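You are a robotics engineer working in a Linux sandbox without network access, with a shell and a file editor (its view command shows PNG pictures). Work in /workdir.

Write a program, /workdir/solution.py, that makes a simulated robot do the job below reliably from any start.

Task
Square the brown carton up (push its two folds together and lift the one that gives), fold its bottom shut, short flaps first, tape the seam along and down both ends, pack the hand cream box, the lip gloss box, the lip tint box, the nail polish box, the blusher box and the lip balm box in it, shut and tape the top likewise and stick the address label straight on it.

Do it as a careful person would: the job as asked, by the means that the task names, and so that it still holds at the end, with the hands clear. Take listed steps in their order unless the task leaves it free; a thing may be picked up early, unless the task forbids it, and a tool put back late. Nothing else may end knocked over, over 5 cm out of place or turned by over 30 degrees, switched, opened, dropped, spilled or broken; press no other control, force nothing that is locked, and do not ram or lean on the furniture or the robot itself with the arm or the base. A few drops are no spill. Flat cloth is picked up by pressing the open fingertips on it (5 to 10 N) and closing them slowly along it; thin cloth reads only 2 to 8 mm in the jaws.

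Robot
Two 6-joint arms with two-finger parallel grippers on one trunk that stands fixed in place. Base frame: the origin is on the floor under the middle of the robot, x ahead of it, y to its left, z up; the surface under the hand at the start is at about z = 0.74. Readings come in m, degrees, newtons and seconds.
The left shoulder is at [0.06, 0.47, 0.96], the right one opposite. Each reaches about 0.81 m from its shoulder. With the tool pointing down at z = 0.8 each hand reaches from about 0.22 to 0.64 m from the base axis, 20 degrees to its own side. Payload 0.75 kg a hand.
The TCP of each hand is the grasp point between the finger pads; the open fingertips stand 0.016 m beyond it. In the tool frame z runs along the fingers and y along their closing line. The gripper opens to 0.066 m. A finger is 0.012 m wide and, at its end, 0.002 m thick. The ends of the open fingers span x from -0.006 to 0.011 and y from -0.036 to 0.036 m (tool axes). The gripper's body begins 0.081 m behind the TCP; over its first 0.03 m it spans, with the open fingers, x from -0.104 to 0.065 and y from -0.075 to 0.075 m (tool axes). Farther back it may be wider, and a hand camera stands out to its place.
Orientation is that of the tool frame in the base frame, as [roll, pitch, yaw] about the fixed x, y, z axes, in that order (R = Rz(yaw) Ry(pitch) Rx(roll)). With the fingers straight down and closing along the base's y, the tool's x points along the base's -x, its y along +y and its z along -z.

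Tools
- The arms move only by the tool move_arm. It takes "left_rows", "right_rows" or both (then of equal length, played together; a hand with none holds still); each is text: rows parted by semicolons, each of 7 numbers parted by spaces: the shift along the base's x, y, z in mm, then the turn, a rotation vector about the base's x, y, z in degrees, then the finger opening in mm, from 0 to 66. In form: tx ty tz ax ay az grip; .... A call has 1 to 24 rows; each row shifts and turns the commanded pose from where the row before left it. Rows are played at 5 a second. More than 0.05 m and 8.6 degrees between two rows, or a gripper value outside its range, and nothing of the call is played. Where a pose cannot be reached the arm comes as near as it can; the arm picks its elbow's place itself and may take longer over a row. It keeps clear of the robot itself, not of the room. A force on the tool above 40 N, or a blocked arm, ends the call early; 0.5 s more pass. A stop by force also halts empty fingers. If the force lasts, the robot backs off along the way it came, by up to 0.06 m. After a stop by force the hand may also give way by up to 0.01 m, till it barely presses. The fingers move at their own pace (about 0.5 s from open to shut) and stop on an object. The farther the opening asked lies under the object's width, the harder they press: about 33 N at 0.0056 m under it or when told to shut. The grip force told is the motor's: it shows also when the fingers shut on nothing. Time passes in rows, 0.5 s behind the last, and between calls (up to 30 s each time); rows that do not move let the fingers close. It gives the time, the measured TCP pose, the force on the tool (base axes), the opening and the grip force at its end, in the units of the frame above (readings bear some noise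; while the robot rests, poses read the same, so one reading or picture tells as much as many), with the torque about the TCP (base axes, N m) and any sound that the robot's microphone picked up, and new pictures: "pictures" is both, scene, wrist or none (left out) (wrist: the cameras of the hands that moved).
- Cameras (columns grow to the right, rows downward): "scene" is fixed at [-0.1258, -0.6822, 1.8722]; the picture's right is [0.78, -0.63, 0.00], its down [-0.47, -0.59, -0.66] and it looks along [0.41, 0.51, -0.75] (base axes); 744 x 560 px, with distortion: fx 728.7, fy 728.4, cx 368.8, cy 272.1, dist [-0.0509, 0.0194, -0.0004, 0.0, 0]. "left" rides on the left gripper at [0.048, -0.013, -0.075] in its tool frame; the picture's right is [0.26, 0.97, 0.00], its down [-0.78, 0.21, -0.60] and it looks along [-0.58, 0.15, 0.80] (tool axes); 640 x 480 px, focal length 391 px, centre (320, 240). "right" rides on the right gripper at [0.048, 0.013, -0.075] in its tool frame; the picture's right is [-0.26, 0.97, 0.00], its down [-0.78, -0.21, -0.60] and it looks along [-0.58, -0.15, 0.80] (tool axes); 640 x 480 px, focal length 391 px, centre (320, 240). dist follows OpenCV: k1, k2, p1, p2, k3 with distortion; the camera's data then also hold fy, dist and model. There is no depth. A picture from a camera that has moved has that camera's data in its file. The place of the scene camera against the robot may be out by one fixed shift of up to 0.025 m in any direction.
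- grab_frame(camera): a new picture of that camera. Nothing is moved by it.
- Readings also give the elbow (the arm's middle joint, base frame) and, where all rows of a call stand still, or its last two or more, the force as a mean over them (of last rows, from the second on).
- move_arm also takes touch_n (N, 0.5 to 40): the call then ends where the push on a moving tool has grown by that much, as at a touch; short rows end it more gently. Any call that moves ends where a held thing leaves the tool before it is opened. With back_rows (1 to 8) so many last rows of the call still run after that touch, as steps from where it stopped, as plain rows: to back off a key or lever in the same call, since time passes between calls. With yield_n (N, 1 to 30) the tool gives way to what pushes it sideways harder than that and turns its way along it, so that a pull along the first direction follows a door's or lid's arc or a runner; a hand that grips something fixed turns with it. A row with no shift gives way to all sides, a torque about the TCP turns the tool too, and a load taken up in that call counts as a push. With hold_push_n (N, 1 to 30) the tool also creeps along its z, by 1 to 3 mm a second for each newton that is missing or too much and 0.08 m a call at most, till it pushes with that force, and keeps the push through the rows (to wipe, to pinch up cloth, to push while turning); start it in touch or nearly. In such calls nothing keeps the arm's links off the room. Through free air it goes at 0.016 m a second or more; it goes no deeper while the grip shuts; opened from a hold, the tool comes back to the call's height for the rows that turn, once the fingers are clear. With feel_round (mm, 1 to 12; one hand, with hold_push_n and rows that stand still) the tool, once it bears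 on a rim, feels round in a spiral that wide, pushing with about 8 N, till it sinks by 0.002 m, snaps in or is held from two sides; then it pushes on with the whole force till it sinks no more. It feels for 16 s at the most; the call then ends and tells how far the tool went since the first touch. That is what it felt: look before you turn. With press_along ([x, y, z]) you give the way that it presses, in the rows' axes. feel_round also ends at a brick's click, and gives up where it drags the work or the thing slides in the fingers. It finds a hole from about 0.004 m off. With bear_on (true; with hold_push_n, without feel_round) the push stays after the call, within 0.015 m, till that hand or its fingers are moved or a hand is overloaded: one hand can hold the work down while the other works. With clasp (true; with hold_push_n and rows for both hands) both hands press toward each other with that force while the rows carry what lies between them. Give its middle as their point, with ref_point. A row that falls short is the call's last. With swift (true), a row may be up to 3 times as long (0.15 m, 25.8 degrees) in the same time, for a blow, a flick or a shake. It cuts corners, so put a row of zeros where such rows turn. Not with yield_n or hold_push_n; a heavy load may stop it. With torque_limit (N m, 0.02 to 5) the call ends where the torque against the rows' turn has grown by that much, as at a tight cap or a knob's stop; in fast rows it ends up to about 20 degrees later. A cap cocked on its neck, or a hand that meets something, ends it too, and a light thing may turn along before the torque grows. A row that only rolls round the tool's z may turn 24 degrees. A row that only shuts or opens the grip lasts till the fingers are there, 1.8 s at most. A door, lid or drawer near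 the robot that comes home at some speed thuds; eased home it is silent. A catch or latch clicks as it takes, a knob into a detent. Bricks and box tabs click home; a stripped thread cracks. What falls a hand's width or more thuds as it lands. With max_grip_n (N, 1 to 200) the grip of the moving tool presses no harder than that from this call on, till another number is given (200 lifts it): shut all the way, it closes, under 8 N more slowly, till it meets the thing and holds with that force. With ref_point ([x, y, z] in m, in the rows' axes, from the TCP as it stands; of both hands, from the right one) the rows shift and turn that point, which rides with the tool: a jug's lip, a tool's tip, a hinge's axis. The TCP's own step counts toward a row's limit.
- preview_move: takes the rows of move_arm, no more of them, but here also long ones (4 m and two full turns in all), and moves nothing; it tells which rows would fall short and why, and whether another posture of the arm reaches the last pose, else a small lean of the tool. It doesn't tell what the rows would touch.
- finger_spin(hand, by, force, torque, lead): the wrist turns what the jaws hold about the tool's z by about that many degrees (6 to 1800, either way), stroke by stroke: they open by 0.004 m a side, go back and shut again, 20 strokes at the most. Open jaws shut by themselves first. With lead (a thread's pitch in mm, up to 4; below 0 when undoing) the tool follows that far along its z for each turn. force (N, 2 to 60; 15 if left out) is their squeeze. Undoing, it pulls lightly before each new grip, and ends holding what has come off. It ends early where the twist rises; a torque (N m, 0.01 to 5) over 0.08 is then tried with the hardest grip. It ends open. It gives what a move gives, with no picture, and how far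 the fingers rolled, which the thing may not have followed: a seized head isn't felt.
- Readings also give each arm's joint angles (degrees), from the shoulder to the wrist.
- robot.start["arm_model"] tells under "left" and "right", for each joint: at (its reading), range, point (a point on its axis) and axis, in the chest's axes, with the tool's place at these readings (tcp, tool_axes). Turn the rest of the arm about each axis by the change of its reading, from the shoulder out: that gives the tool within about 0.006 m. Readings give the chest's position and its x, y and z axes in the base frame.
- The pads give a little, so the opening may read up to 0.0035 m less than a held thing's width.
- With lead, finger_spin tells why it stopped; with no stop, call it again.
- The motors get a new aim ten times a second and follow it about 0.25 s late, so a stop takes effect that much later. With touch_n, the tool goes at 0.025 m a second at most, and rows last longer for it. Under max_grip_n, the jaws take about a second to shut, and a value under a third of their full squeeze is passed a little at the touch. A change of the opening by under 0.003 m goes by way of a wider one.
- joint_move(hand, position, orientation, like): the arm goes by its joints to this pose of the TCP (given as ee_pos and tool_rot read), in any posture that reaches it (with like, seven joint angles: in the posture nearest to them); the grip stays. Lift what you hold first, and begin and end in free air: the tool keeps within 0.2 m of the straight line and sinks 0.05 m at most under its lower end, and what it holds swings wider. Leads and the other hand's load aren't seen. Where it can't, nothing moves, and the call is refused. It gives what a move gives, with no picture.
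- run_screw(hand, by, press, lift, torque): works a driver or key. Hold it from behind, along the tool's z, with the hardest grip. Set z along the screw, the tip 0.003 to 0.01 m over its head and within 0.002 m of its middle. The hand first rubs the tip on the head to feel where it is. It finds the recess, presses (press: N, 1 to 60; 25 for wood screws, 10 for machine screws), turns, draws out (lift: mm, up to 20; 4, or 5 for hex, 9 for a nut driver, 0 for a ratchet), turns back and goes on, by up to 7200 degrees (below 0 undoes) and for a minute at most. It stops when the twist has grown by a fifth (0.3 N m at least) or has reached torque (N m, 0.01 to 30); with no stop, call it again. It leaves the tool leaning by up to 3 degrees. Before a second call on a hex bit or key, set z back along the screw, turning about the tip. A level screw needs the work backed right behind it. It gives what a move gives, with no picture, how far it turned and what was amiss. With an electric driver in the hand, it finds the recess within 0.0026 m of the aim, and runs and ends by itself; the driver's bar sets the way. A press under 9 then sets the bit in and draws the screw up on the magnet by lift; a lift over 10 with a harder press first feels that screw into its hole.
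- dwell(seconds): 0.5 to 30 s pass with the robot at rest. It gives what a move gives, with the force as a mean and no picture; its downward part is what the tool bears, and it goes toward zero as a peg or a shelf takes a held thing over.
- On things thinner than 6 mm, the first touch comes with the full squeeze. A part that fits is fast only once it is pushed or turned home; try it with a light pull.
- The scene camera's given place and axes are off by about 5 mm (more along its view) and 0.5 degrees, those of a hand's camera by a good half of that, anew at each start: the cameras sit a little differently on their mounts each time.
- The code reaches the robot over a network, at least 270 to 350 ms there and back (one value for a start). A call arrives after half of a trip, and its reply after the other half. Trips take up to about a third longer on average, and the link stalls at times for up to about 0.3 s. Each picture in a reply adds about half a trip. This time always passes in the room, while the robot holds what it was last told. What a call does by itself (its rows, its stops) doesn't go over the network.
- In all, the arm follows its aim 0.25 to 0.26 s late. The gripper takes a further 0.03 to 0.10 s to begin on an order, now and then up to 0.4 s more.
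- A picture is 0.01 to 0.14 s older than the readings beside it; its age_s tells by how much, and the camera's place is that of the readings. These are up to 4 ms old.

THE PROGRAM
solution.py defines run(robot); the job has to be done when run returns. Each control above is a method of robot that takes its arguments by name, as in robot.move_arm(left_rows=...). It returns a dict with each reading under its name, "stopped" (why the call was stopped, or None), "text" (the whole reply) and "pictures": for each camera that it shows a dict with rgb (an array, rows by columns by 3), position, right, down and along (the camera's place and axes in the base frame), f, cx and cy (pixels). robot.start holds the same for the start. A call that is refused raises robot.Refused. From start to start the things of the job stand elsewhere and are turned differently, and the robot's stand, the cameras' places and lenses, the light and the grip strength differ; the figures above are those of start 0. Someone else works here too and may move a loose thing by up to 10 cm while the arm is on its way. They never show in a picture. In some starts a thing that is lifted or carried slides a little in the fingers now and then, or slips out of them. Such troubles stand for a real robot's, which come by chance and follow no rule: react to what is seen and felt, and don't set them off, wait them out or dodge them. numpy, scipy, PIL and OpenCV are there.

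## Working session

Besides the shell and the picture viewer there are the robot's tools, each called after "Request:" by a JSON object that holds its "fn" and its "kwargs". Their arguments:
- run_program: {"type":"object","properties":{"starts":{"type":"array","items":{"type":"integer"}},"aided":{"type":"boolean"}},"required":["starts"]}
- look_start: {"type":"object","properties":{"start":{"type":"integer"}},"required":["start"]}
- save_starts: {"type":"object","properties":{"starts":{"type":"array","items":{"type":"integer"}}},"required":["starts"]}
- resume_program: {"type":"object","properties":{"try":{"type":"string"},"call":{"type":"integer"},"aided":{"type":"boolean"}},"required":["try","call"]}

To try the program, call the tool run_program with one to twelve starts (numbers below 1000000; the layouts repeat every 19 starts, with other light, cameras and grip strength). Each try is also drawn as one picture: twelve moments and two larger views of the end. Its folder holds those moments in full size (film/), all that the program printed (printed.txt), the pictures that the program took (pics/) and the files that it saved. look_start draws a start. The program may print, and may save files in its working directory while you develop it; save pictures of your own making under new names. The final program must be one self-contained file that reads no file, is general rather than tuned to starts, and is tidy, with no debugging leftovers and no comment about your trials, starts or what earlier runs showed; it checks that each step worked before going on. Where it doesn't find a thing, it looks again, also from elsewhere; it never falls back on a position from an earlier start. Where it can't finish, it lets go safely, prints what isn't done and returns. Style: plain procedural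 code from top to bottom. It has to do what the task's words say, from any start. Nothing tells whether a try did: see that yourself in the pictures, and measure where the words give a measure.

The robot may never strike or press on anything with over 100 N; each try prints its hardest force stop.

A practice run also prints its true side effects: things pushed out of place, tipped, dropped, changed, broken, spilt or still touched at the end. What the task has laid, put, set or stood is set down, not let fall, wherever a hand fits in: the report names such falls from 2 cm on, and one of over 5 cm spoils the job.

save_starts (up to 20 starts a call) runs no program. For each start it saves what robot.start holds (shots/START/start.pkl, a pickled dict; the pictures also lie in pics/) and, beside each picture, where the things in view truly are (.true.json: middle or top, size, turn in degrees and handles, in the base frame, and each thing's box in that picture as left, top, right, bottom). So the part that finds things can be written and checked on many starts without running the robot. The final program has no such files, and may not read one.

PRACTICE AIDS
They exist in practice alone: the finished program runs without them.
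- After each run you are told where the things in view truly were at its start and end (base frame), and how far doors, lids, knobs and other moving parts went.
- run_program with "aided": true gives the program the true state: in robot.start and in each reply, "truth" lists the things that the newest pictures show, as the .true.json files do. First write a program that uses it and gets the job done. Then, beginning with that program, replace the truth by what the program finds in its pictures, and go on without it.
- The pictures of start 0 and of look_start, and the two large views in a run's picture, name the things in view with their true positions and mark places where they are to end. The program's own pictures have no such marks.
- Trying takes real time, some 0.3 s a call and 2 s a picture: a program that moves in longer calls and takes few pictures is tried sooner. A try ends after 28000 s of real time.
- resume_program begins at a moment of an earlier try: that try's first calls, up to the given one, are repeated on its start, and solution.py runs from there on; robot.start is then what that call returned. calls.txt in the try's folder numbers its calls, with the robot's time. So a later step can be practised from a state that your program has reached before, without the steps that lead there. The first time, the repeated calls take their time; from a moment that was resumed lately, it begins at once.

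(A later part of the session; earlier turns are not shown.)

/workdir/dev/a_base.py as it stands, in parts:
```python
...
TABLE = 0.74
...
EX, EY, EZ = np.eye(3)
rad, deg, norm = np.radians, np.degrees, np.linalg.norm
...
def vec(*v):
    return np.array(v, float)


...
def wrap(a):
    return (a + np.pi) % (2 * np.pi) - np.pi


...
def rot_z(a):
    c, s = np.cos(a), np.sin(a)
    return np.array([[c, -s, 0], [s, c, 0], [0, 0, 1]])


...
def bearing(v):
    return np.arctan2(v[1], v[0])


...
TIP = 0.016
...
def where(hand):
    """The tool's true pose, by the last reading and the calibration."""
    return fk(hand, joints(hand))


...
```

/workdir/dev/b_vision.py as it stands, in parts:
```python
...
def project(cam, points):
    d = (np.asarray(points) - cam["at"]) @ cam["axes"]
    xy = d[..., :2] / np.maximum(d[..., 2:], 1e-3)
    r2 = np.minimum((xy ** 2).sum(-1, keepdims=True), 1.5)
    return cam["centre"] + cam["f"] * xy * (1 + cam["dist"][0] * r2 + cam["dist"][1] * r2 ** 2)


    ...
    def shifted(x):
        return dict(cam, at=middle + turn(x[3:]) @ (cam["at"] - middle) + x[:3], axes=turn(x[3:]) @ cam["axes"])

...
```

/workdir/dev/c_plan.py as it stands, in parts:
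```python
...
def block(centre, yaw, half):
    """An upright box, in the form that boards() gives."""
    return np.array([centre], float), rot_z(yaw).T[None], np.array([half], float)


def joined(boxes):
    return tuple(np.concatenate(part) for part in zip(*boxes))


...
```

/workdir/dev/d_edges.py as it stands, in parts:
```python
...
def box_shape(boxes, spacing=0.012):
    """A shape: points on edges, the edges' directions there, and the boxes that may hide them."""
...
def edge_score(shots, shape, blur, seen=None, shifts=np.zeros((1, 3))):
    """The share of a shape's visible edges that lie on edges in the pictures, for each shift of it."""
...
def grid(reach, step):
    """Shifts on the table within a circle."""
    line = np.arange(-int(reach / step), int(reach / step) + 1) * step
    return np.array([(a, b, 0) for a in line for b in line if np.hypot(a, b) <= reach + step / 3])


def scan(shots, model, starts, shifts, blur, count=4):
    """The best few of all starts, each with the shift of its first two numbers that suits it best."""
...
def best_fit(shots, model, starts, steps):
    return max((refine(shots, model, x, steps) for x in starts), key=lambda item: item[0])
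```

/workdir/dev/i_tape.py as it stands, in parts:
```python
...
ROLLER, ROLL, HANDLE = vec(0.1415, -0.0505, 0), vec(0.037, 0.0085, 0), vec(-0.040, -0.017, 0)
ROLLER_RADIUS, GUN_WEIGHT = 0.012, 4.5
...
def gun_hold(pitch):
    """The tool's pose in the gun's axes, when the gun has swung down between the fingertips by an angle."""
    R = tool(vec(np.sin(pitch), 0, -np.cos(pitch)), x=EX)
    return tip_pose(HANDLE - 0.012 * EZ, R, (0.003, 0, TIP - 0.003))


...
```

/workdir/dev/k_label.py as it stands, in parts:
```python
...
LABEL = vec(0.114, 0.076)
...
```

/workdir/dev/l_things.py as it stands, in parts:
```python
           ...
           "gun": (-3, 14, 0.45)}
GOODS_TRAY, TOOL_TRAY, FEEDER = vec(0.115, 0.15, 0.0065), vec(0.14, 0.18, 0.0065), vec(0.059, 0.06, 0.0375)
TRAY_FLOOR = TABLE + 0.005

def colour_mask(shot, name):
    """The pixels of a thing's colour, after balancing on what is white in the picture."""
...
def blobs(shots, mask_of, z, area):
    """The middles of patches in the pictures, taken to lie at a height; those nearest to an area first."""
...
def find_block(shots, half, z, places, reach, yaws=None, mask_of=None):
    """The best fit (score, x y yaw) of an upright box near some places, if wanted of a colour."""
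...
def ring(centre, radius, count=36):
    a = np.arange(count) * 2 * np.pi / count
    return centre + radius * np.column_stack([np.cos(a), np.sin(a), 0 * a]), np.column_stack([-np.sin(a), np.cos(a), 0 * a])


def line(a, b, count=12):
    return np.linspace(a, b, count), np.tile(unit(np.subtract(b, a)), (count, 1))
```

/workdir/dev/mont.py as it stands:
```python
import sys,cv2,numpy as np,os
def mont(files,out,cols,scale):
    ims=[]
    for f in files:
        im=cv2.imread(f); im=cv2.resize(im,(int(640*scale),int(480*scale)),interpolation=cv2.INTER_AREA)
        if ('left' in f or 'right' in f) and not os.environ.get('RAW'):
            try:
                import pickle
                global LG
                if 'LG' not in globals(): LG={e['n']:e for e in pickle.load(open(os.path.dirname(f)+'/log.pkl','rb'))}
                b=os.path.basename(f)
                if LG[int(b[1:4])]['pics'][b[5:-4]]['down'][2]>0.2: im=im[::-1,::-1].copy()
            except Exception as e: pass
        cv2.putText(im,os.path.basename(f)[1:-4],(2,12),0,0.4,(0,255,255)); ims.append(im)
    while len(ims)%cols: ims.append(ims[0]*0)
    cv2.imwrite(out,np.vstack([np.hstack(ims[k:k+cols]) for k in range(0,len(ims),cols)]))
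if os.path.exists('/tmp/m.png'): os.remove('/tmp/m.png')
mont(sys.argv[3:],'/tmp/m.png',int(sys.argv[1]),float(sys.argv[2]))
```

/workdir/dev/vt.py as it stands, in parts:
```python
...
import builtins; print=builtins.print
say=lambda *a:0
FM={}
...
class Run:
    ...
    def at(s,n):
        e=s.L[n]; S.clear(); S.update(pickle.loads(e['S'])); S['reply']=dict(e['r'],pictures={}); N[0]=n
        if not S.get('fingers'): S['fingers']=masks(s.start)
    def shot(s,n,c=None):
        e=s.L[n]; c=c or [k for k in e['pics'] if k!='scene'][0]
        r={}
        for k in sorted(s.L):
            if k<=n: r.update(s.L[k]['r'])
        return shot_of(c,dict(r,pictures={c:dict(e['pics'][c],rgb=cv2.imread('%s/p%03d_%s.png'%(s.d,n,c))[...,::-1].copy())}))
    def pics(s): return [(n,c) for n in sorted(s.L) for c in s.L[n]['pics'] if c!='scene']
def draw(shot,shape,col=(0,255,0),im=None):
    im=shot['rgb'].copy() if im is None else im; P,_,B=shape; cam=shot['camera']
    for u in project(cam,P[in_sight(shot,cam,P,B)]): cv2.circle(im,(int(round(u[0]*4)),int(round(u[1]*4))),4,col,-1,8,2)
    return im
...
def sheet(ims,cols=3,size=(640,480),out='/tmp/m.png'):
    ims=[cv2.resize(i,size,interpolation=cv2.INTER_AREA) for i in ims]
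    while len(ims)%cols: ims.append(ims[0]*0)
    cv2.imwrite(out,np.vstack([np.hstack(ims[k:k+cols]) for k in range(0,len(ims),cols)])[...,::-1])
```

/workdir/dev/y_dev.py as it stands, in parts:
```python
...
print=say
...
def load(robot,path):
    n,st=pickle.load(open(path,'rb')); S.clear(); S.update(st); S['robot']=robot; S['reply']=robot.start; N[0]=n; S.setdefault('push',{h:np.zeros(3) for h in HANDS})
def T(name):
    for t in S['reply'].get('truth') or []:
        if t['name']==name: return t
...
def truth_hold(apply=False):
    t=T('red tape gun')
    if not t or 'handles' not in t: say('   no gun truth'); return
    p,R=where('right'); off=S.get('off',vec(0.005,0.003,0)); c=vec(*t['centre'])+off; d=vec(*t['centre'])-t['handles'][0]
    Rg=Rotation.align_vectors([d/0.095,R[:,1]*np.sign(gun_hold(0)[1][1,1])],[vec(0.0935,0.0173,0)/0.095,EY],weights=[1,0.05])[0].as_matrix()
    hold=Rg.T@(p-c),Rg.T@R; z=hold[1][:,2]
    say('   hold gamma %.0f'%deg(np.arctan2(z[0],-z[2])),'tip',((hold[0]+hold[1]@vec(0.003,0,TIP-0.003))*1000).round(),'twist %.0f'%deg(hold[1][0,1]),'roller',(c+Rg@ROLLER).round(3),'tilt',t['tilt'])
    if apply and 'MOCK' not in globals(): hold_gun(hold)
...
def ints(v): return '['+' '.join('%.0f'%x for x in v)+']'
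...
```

View /tmp/m.png

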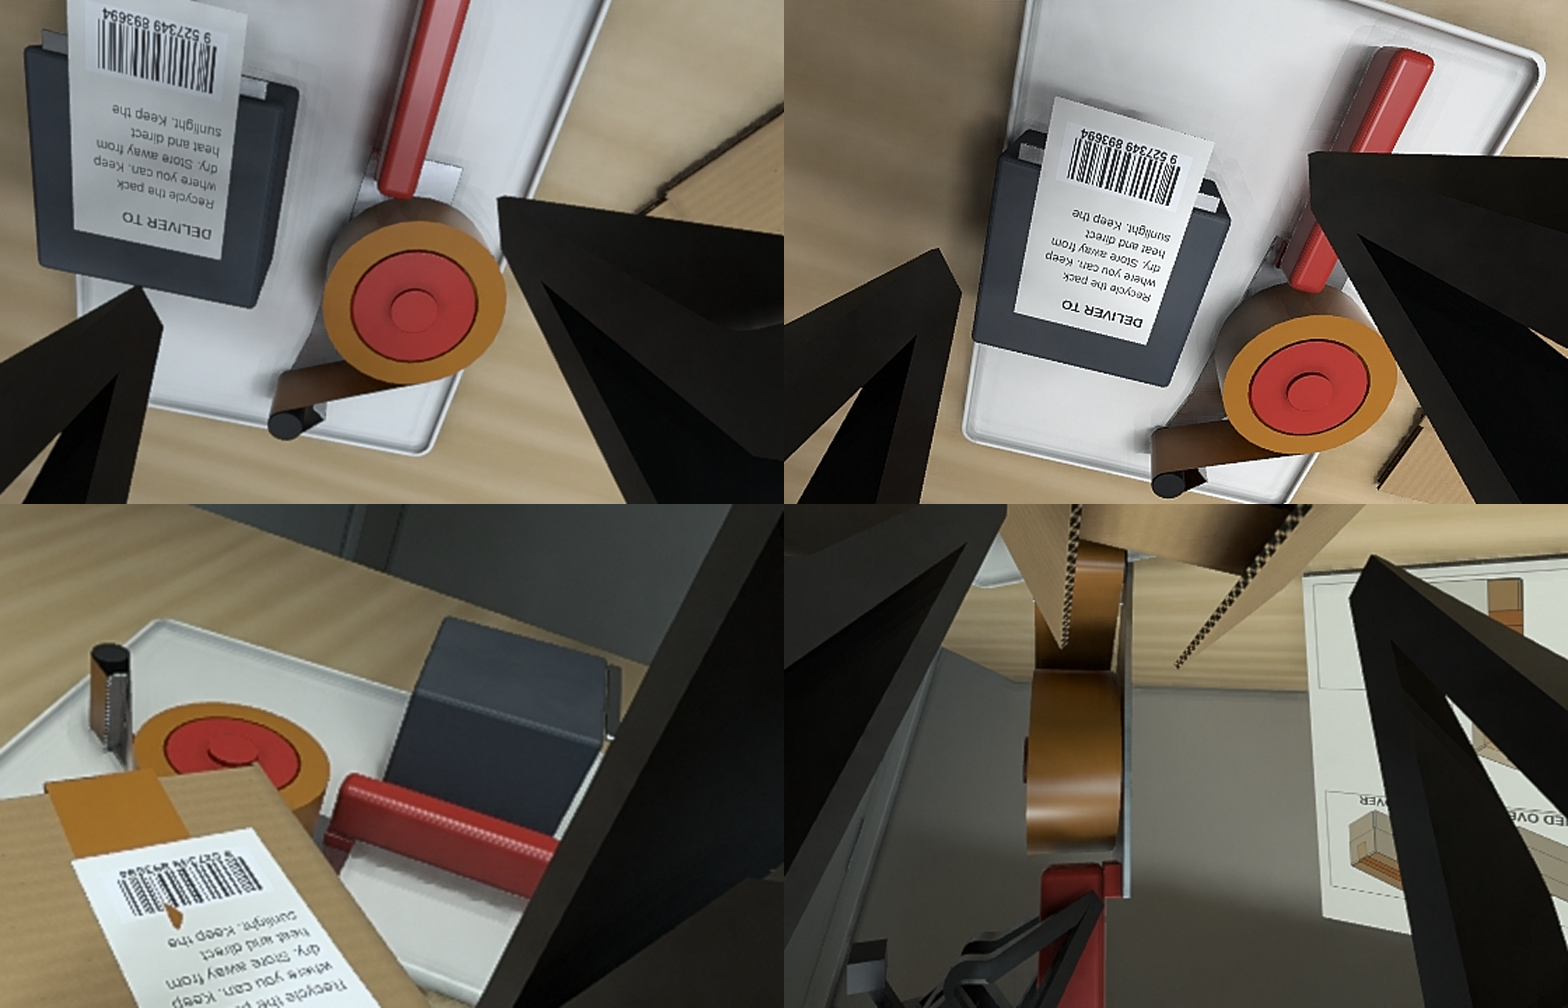

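```bash
cd /workdir/dev; cat >> l_things.py <<'EOF'


def gun_outline():
    """The gun's edges in its own axes: the roll with its hub, the roller, the tape between them and the handle."""
    handle = box_shape(block(HANDLE_BAR[0], 0, HANDLE_BAR[1]), 0.008)
    lines = [handle[:2], ring(ROLL + TAPE_EDGE * EZ, 0.054), ring(ROLL + TAPE_EDGE * EZ, 0.038), ring(ROLL - TAPE_EDGE * EZ, 0.054),
             ring(ROLLER + TAPE_EDGE * EZ, ROLLER_RADIUS, 12), line(vec(0.086, 0.03, TAPE_EDGE), vec(0.131, -0.054, TAPE_EDGE))]
    solid = [block(ROLL, rad(a), (0.037, 0.037, TAPE_EDGE - 0.001)) for a in (0, 30, 60)]
    return *joined(lines), joined([handle[2]] + solid)


def moved(shape, at, axes):
    points, along, (centres, box_axes, halves) = shape
    return at + points @ axes.T, along @ axes.T, (at + centres @ axes.T, box_axes @ axes.T, halves)

HANDLE_BAR, TAPE_EDGE = (vec(-0.0885, -0.0173, 0), vec(0.065, 0.011, 0.016)), 0.024
EOF
cat > z10.py <<'EOF'
from vt import *
W=json.load(open('wide.json')); A=json.load(open('all_things.json')); ims=[]
G=gun_outline()
def rectify(s,at,axes,z,sc=3000):
    u,v=np.meshgrid(np.arange(-0.18,0.18,1/sc),np.arange(0.09,-0.09,-1/sc))
    P=at+np.stack([u,v,0*u+z],-1)@axes.T; px=project(s['camera'],P).astype(np.float32)
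    im=cv2.remap(s['rgb'],px[...,0],px[...,1],cv2.INTER_CUBIC)
    for x in np.arange(-0.18,0.18,0.02): cv2.line(im,(int((x+0.18)*sc),0),(int((x+0.18)*sc),im.shape[0]),(0,255,0) if abs(x)<1e-6 else (0,140,140),1)
    for y in np.arange(-0.08,0.09,0.02): cv2.line(im,(0,int((0.09-y)*sc)),(im.shape[1],int((0.09-y)*sc)),(0,255,0) if abs(y)<1e-6 else (0,140,140),1)
    return im
for name in ('045_start1','045_start4','051_start12'):
    r=Run(name); o=W[name]; r.at(o['right']); a=A[str(r.start)]; s=r.shot(o['right'])
    yaw=rad(a['address label']['yaw']); at=vec(*a['address label']['centre'][:2],0)+rot_z(yaw)@vec(-0.14,0.036,0.774)
    model=lambda x: moved(G,vec(x[0],x[1],0.774),rot_z(x[2]))
    x0=vec(*at[:2],yaw+np.pi/2)
    sc,x=best_fit([s],model,scan([s],model,[x0],grid(0.02,0.004),4,1),(0.001,0.001,0.01))
    print(name,sc,ints(1000*(x-x0)[:2]),deg(x[2]-x0[2]))
    ims.append(rectify(s,vec(*x[:2],0.774),rot_z(x[2]),0.024,2200)); ims.append(cv2.resize(draw(s,model(x))[:320],(792,396)))
sheet(ims,2,(792,396))
EOF
timeout 200 python3 z10.py
```

```text
045_start1 0.7058820584969724 [4 3] 1.5526627194928317
045_start4 0.6197447701927399 [4 2] 1.582793607881374
051_start12 0.6803372780862084 [-0 1] 1.1055985178905916
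```

View /tmp/m.png

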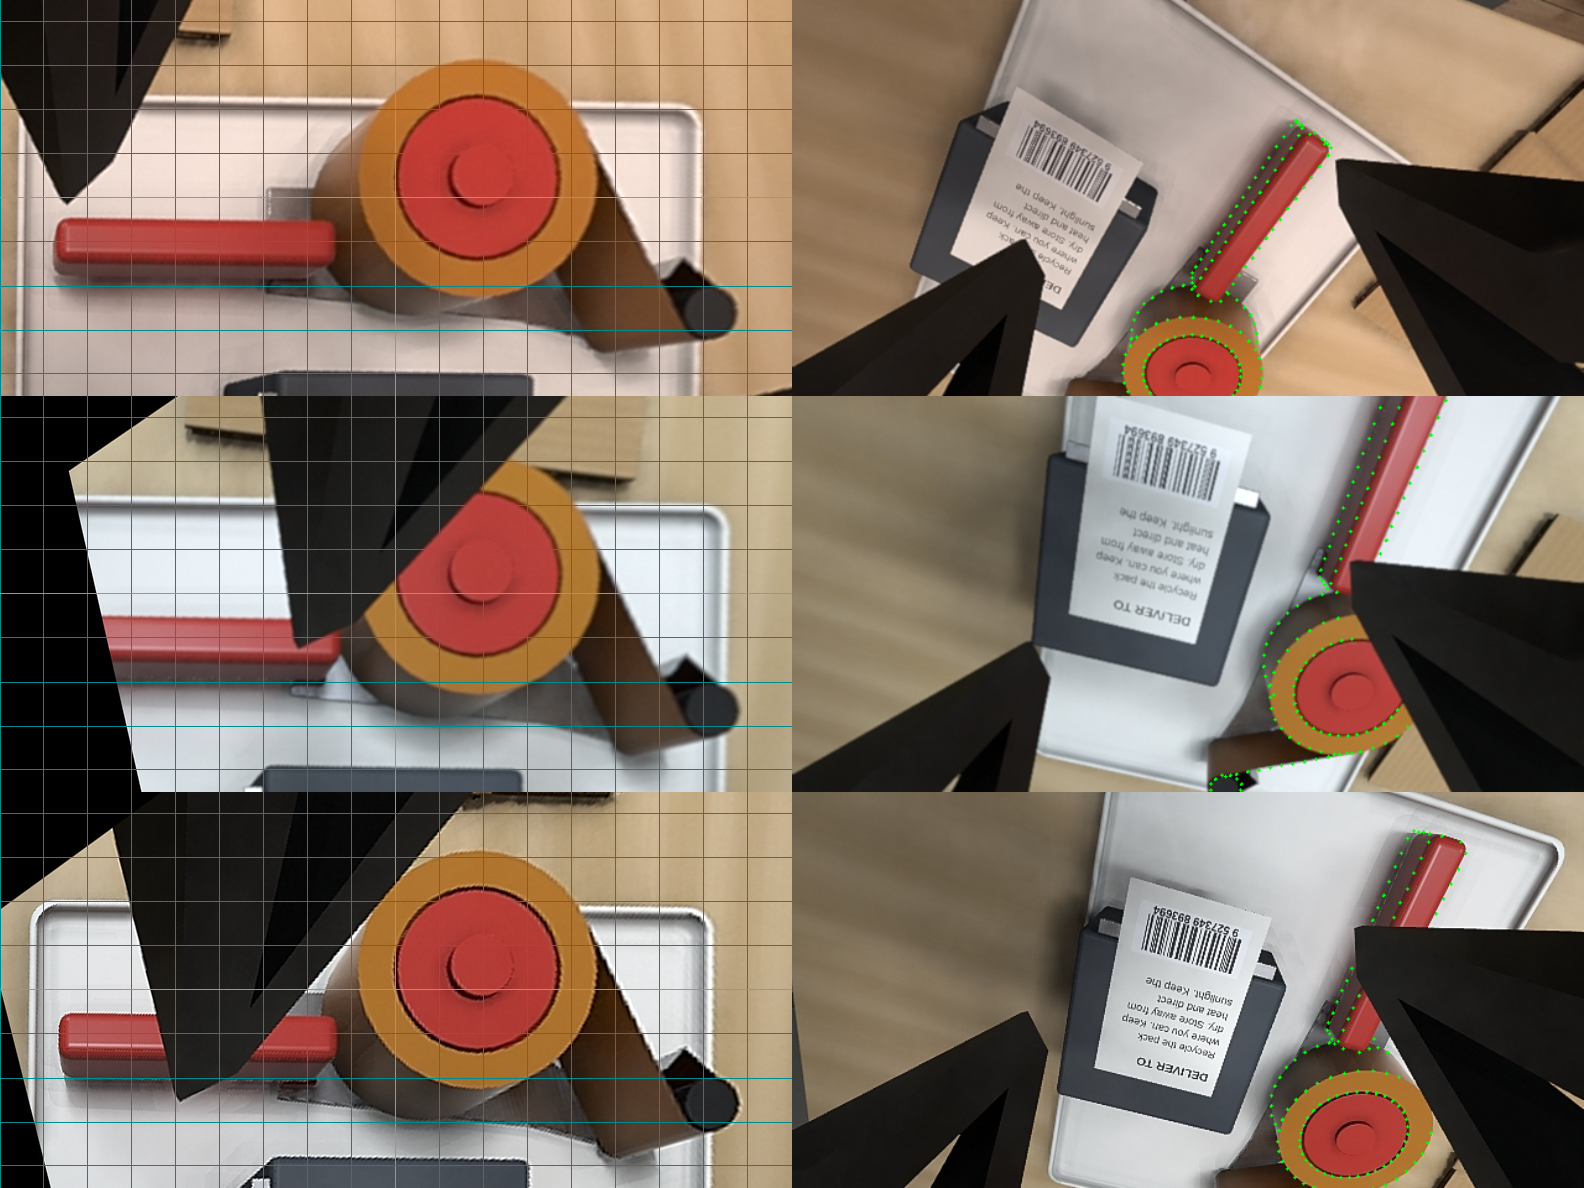

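```bash
cd /workdir/dev; python3 - <<'EOF'
s=open('l_things.py').read()
s=s[:s.index('def gun_outline')]
s+='''def gun_outline(edge_on=False):
    """The gun's edges in its own axes: the roll with its hub, the roller, the tape between them and the handle."""
    face = 0.024 * EZ
    handle = box_shape(block((-0.0885, -0.0185, 0), 0, (0.065, 0.011, 0.0165)), 0.008)
    lines = [handle[:2], ring(ROLL + face, 0.054), ring(ROLL + face, 0.038), ring(ROLL - face, 0.054),
             ring(ROLLER + face, ROLLER_RADIUS, 12), line(vec(0.086, 0.03, 0) + face, vec(0.131, -0.054, 0) + face)]
    if edge_on:
        lines += [line(p - face, p + face, 8) for p in (ROLL - 0.055 * EX, ROLL + 0.055 * EX, ROLLER + ROLLER_RADIUS * EX)]
    solid = [block(ROLL, rad(a), (0.037, 0.037, 0.023)) for a in (0, 30, 60)]
    return (*joined(lines), joined([handle[2]] + solid))


def moved(shape, at, axes):
    points, along, (centres, box_axes, halves) = shape
    return at + points @ axes.T, along @ axes.T, (at + centres @ axes.T, box_axes @ axes.T, halves)


def find_gun(shots):
    """The best fit (score, place and axes) of the gun lying on its side, with a red patch for its hub."""
    outline, z = gun_outline(), TRAY_FLOOR + 0.029

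    def pose(x):
        return vec(x[0], x[1], z) - rot_z(x[2]) @ ROLL, rot_z(x[2])

    def model(x):
        return moved(outline, *pose(x))

    hubs = blobs(shots, lambda shot: colour_mask(shot, "gun"), z + 0.024, 0.0045)
    starts = [vec(*hub, yaw) for hub in hubs for yaw in rad(np.arange(0, 360, 6))]
    if not starts:
        return 0.0, None
    score, x = best_fit(shots, model, scan(shots, model, starts, grid(0.025, 0.005), 4), (0.001, 0.001, 0.01))
    return score, pose(x)


def find_label(shots, near, reach):
    """The best fit (score, middle and heading) of the label on its feeder, round a guess."""
    sheet = box_shape(block((0, 0, 0), 0, (*LABEL / 2, 0.0001)), 0.004)
    feeder = box_shape(block((0.025, 0, -0.0005 - FEEDER[2]), 0, FEEDER))
    outline = (*joined([sheet[:2], feeder[:2]]), feeder[2])

    def model(x):
        return moved(outline, vec(x[0], x[1], LABEL_HEIGHT), rot_z(x[2]))

    starts = [vec(*near[0][:2], near[1] + a) for a in rad(np.arange(-30, 31, 5))]
    score, x = best_fit(shots, model, scan(shots, model, starts, grid(reach, 0.005), 4), (0.001, 0.001, 0.01))
    return score, (vec(x[0], x[1], LABEL_HEIGHT), x[2])


def find_hold(shots):
    """The best fit (score, the tool's pose in the gun's axes) of the gun as it hangs in the right hand."""
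    outline, (p, R) = gun_outline(True), where("right")

    def hold(x):
        return shifted(gun_hold(x[0]), vec(x[1], 0, x[2]))

    def model(x):
        axes = R @ hold(x)[1].T
        return moved(outline, p - axes @ hold(x)[0], axes)

    starts = [vec(pitch, a, b) for pitch in rad(np.arange(8, 64, 2)) for a in (-0.014, -0.007, 0, 0.007) for b in (-0.007, 0, 0.007)]
    starts.sort(key=lambda x: -edge_score(shots, model(x), 5)[0])
    score, x = best_fit(shots, model, starts[:4], (0.004, 0.001, 0.001))
    return score, hold(x)
'''
s=s.replace("TRAY_FLOOR = TABLE + 0.005","TRAY_FLOOR, LABEL_HEIGHT = TABLE + 0.005, TABLE + 0.08").replace("vec(0.059, 0.06, 0.0375)","vec(0.06, 0.059, 0.037)")
open('l_things.py','w').write(s)
EOF
cat > z11.py <<'EOF'
from vt import *
W=json.load(open('wide.json')); A=json.load(open('all_things.json')); ims=[]
for name,o in list(W.items())[:10]+list(W.items())[-3:]:
    if not o: continue
    r=Run(name); r.at(o['right']); a=A[str(r.start)]; s=r.shot(o['right']); t=time.time()
    yaw=rad(a['address label']['yaw']); L=vec(*a['address label']['centre']); at=L*(1,1,0)+rot_z(yaw)@vec(-0.14,0.036,0.774)
    sc,g=find_gun([s]); t1=time.time()
    if g is None: print(name,'no gun'); continue
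    h=bearing(g[1][:,0]); sl,l=find_label([s],(g[0]+g[1]@vec(-0.036,-0.14,0),h),0.12); t2=time.time()
    st_,tr_=find_block([s],TOOL_TRAY,TABLE+0.0065,[g[0]+g[1]@vec(0.0085,-0.07,0)],0.1,h+rad(np.arange(75,106,5))); t3=time.time()
    print(name,'gun %.2f'%sc,ints(1000*(g[0]-at)[:2]),'%.1f'%deg(wrap(h-yaw-np.pi/2)),'label %.2f'%sl,ints(1000*(l[0]-L)[:2]),'%.1f'%deg(wrap(l[1]-yaw-np.pi/2)),
      'tray %.2f'%st_,ints(1000*(tr_[:2]-(L+rot_z(yaw)@vec(-0.07,0.0445,0))[:2])),'%.1f'%deg(wrap(2*(tr_[2]-yaw))/2),ints([t1-t,t2-t1,t3-t2]))
for name,ns in (('055_start6',(324,)),('053_start6',None)):
    r=Run(name)
    for n in ns or [n for n,c in r.pics() if c=='left' and 115<n<122]:
        r.at(n); s=r.shot(n,'left'); t=time.time(); sc,hold=find_hold([s]); z=hold[1][:,2]; p,R=where('right')
        print(name,n,'%.2f gamma %.1f'%(sc,deg(np.arctan2(z[0],-z[2]))),ints((hold[0]+hold[1]@vec(0.003,0,TIP-0.003))*1000),(p+R@hold[1].T@(ROLLER-hold[0])).round(3),'%.0fs'%(time.time()-t))
        r.at(n+1); truth_hold(); ax=R@hold[1].T
        ims.append(draw(s,moved(gun_outline(True),p-ax@hold[0],ax)))
sheet(ims,2)
EOF
sed -i 's/^say=lambda \*a:0/say=print/' vt.py; timeout 500 python3 z11.py
```

```text
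045_start0 gun 0.69 [1 4] 0.3 label 0.57 [2 1] 0.4 tray 0.54 [-1 2] 0.3 [1 2 0]
045_start1 gun 0.72 [4 4] 1.2 label 0.73 [5 2] 0.7 tray 0.52 [3 3] 0.5 [1 2 1]
045_start10 gun 0.70 [10 -1] -0.7 label 0.71 [10 -4] -0.3 tray 0.61 [10 -6] 0.5 [1 1 0]
045_start12 gun 0.70 [-2 1] 0.7 label 0.64 [-2 -0] 0.3 tray 0.60 [-2 -0] 0.2 [1 2 0]
045_start16 gun 0.73 [-1 -2] -0.3 label 0.80 [-4 -3] -0.7 tray 0.62 [-3 -3] -0.5 [0 1 0]
045_start4 gun 0.63 [4 2] 1.3 label 0.52 [5 0] 0.8 tray 0.58 [5 -5] -0.3 [1 2 0]
045_start6 gun 0.16 [-24 9] -157.5 label 0.56 [-38 184] -179.9 tray 0.26 [-95 126] 2.5 [1 0 0]
045_start8 gun 0.67 [-1 2] -0.8 label 0.67 [-1 -0] -0.4 tray 0.66 [-4 0] -0.1 [0 1 0]
045_start9 gun 0.70 [5 5] 0.4 label 0.65 [6 3] 0.0 tray 0.59 [2 4] 0.3 [1 1 0]
051_start13 gun 0.25 [-43 32] -118.7 label 0.22 [-77 161] -93.8 tray 0.21 [-48 49] 79.7 [0 0 0]
051_start4 gun 0.62 [4 3] 1.4 label 0.52 [5 0] 0.9 tray 0.58 [5 -5] -0.2 [1 2 0]
051_start6 gun 0.17 [-66 -68] 50.8 label 0.34 [120 12] 89.6 tray 0.13 [-38 35] 55.2 [0 2 0]
055_start6 324 0.43 gamma 38.2 [-40 -17 -8] [ 0.463 -0.118  0.827] 0s
   hold gamma 39 tip [-39. -17.  -7.] twist -0 roller [ 0.464 -0.117  0.827] tilt 79
053_start6 119 0.44 gamma 32.3 [-36 -17 -7] [ 0.466 -0.098  0.906] 1s
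   hold gamma 33 tip [-36. -16.  -6.] twist 0 roller [ 0.467 -0.095  0.905] tilt 73
```

View /tmp/m.png

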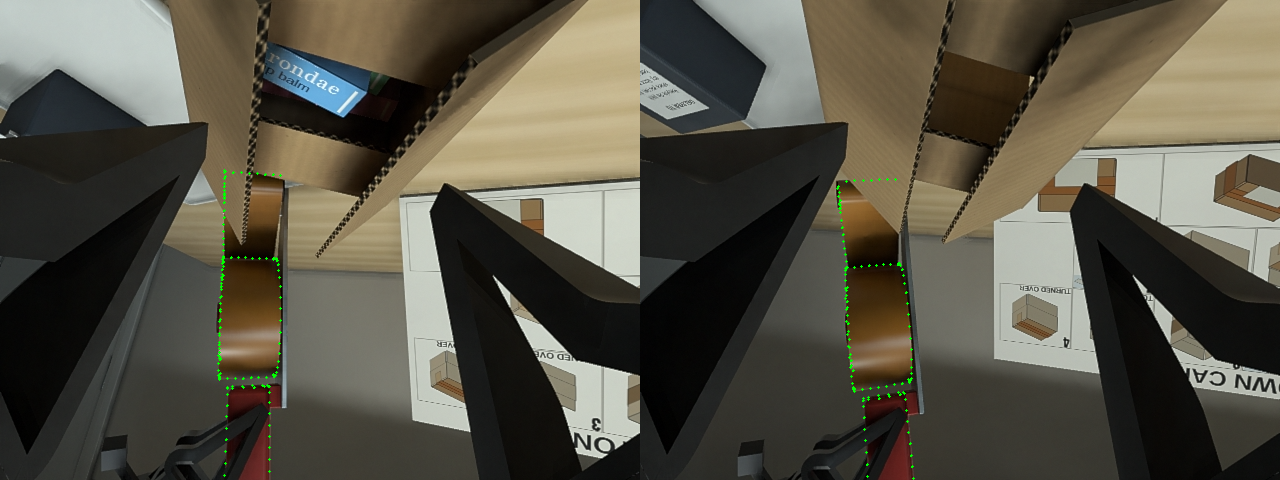

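```bash
cd /workdir/dev; grep -h "carton at" ../runs/04[56]*/out.txt ../runs/05*/out.txt | head -24; ls ../runs/055_start6/ | grep -E "p3(6[5-9]|[7-9])"; python3 mont.py 4 0.6 ../runs/055_start6/p378_left.png ../runs/055_start6/p379_right.png ../runs/055_start6/p381_left.png ../runs/055_start6/p366_right.png ../runs/055_start6/p368_left.png ../runs/055_start6/p394_left.png ../runs/055_start6/p395_right.png ../runs/055_start6/p275_left.png
```

```text
carton at [ 0.4702  0.0692 -2.1125] -121.03722891462907 [np.int64(187), np.int64(120), np.int64(58), np.int64(65), np.int64(99), np.int64(91), np.int64(101), np.int64(88), np.int64(79), np.int64(107), np.int64(99)]
carton at [ 0.476   0.075  -1.8757] -107.47246716710093 [np.int64(20), np.int64(116), np.int64(71), np.int64(88), np.int64(82), np.int64(87), np.int64(99), np.int64(85), np.int64(80), np.int64(98), np.int64(99)]
carton at [ 0.3479 -0.0452 -0.0338] -1.9353200485267226 [np.int64(69), np.int64(41), np.int64(58), np.int64(47), np.int64(49), np.int64(90), np.int64(31), np.int64(42), np.int64(34), np.int64(80), np.int64(46)]
carton at [ 0.5042  0.1546 -1.5444] -88.48566277551626 [np.int64(144), np.int64(92), np.int64(82), np.int64(77), np.int64(96), np.int64(91), np.int64(102), np.int64(73), np.int64(102), np.int64(93), np.int64(78)]
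carton at [ 0.3532  0.1533 -1.7118] -98.07643806617172 [np.int64(162), np.int64(88), np.int64(78), np.int64(85), np.int64(96), np.int64(90), np.int64(107), np.int64(85), np.int64(77), np.int64(99), np.int64(101)]
carton at [ 0.4751  0.0936 -1.612 ] -92.35941838581785 [np.int64(90), np.int64(87), np.int64(77), np.int64(72), np.int64(90), np.int64(88), np.int64(91), np.int64(84), np.int64(94), np.int64(94), np.int64(84)]
carton at [ 0.3948  0.1492 -1.536 ] -88.00667581628227 [np.int64(102), np.int64(88), np.int64(71), np.int64(69), np.int64(72), np.int64(81), np.int64(85), np.int64(88), np.int64(64), np.int64(66), np.int64(81)]
carton at [ 0.4311 -0.0207 -1.5611] -89.44674351271841 [np.int64(138), np.int64(86), np.int64(81), np.int64(76), np.int64(85), np.int64(83), np.int64(91), np.int64(70), np.int64(66), np.int64(81), np.int64(83)]
carton at [ 0.3896 -0.0291  0.0335] 1.9200933750505593 [np.int64(146), np.int64(95), np.int64(91), np.int64(98), np.int64(61), np.int64(100), np.int64(97), np.int64(89), np.int64(79), np.int64(82), np.int64(118)]
carton at [ 0.4837 -0.05   -3.1672] -181.5 [104 114 67 94 130 94 94 76 105 116]
carton at [ 0.4699  0.0442 -3.0425] -174.3 [99 97 88 85 100 89 77 64 92 71]
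carton at [ 0.3545  0.152  -1.7133] -98.2 [74 79 76 86 94 101 83 76 59 101]
carton at [ 0.4745  0.0931 -1.6103] -92.3 [93 67 66 99 79 87 82 81 95 87]
carton at [ 0.4299 -0.0194 -1.5603] -89.4 [107 80 77 70 82 88 78 72 98 81]
carton at [ 0.471   0.0683 -2.1151] -121.2 [109 72 110 75 94 106 86 80 115 100]
carton at [ 0.4742  0.074  -1.8778] -107.6 [97 71 67 83 87 89 83 70 74 90]
carton at [ 0.5042  0.1551 -1.542 ] -88.4 [117 81 73 90 94 100 70 76 99 79]
carton at [ 0.4699  0.0444 -3.0423] -174.3 [95 99 90 87 100 90 77 70 85 73]
carton at [ 0.4745  0.093  -1.6108] -92.3 [88 69 71 99 81 87 84 84 88 85]
carton at [ 0.3971  0.1507 -1.5409] -88.3 [76 76 73 85 79 104 88 87 80 102]
p365_right.png
p368_left.png
p378_left.png
p379_right.png
p381_left.png
p392_left.png
p394_left.png
p395_right.png[ WARN:0@0.079] global loadsave.cpp:275 findDecoder imread_('../runs/055_start6/p366_right.png'): can't open/read file: check file path/integrity
Traceback (most recent call last):
  File "/workdir/dev/mont.py", line 18, in <module>
    mont(sys.argv[3:],'/tmp/m.png',int(sys.argv[1]),float(sys.argv[2]))
    ~~~~^^^^^^^^^^^^^^^^^^^^^^^^^^^^^^^^^^^^^^^^^^^^^^^^^^^^^^^^^^^^^^^
  File "/workdir/dev/mont.py", line 5, in mont
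    im=cv2.imread(f); im=cv2.resize(im,(int(640*scale),int(480*scale)),interpolation=cv2.INTER_AREA)
                         ~~~~~~~~~~^^^^^^^^^^^^^^^^^^^^^^^^^^^^^^^^^^^^^^^^^^^^^^^^^^^^^^^^^^^^^^^^^
cv2.error: OpenCV(4.12.0) /io/opencv/modules/imgproc/src/resize.cpp:4208: error: (-215:Assertion failed) !ssize.empty() in function 'resize'
```

View /tmp/m.png

```text
The path /tmp/m.png does not exist. Please provide a valid path.
```

```bash
cd /workdir/dev; R=../runs/055_start6; python3 mont.py 4 0.6 $R/p378_left.png $R/p379_right.png $R/p381_left.png $R/p365_right.png $R/p368_left.png $R/p394_left.png $R/p395_right.png $R/p275_left.png; grep -A22 "^skew" $R/out.txt | cut -c1-170; grep -E "^ +(hand cream|lip|nail|blusher)" $R/out.txt | tail -18
```

```text
skew -54.0 [np.float64(0.003596883050205291), np.float64(0.0011391084863472886)]
   label #373 s/f/h [-228 -249 -19] yaw -80.0 seam 143 tilt 0 [0.819, 0.821] w 0.0297
   label #375 s/f/h [-202 -279 71] yaw -79.0 seam 143 tilt 50 [0.867, 0.952] w 0.0
   label #378 s/f/h [10 -16 104] yaw 55.0 seam 143 tilt 39 [0.91, 0.977] w 0.0
   label #380 s/f/h [5 -13 12] yaw 55.0 seam 143 tilt 8 [0.84, 0.863] w 0.0
   label #383 s/f/h [4 -13 12] yaw 55.0 seam 143 tilt 11 [0.839, 0.863] w 0.0
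   label #385 s/f/h [2 -12 2] yaw 55.0 seam 143 tilt 5 [0.839, 0.843] w 0.0121
   label #387 s/f/h [-3 -14 2] yaw 56.0 seam 143 tilt 0 [0.84, 0.842] w 0.0121
   label #389 s/f/h [-3 -14 2] yaw 56.0 seam 143 tilt 0 [0.839, 0.842] w 0.0121
   label #391 s/f/h [-4 -14 2] yaw 56.0 seam 143 tilt 0 [0.839, 0.842] w 0.0121
   label #392 s/f/h [-3 -12 2] yaw 57.0 seam 143 tilt 0 [0.839, 0.842] w 0.0121
   #395  box [371 -8 790] X-36/-0 Yz90 sh89 [90 90 90 90 90 90 90 90]
CKPT label call 395 t 1075.5
CKPT end call 395 t 1075.5
    hand cream box [-29 -1 752] yaw -90.0 tilt 0 w 0.0364
    hand cream box [-27 -5 743] yaw -93.0 tilt 8 w 0.0464
    lip gloss box [-73 4 748] yaw -91.0 tilt 24 w 0.0244
    lip gloss box [-75 6 747] yaw -88.0 tilt 0 w 0.0343
    lip tint box [65 1 749] yaw -89.0 tilt 22 w 0.0265
    lip tint box [68 1 747] yaw -89.0 tilt 0 w 0.036
    nail polish box [22 2 774] yaw -90.0 tilt 4 w 0.0333
    nail polish box [26 -4 743] yaw -92.0 tilt 9 w 0.0414
    blusher box [1 -2 786] yaw -89.0 tilt 0 w 0.0518
    blusher box [5 3 780] yaw -98.0 tilt 2 w 0.062
    lip balm box [1 -2 809] yaw -89.0 tilt 0 w 0.0243
    lip balm box [1 -2 804] yaw -89.0 tilt 2 w 0.0343
    hand cream box [-19 -5 744] yaw -97.0 tilt 5 w 0.066
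    lip gloss box [-75 5 747] yaw -88.0 tilt 0 w 0.066
    lip tint box [70 0 747] yaw -91.0 tilt 0 w 0.066
    nail polish box [25 28 744] yaw -111.0 tilt 5 w 0.066
    blusher box [5 3 780] yaw -98.0 tilt 2 w 0.066
    lip balm box [1 -2 804] yaw -89.0 tilt 2 w 0.066
```

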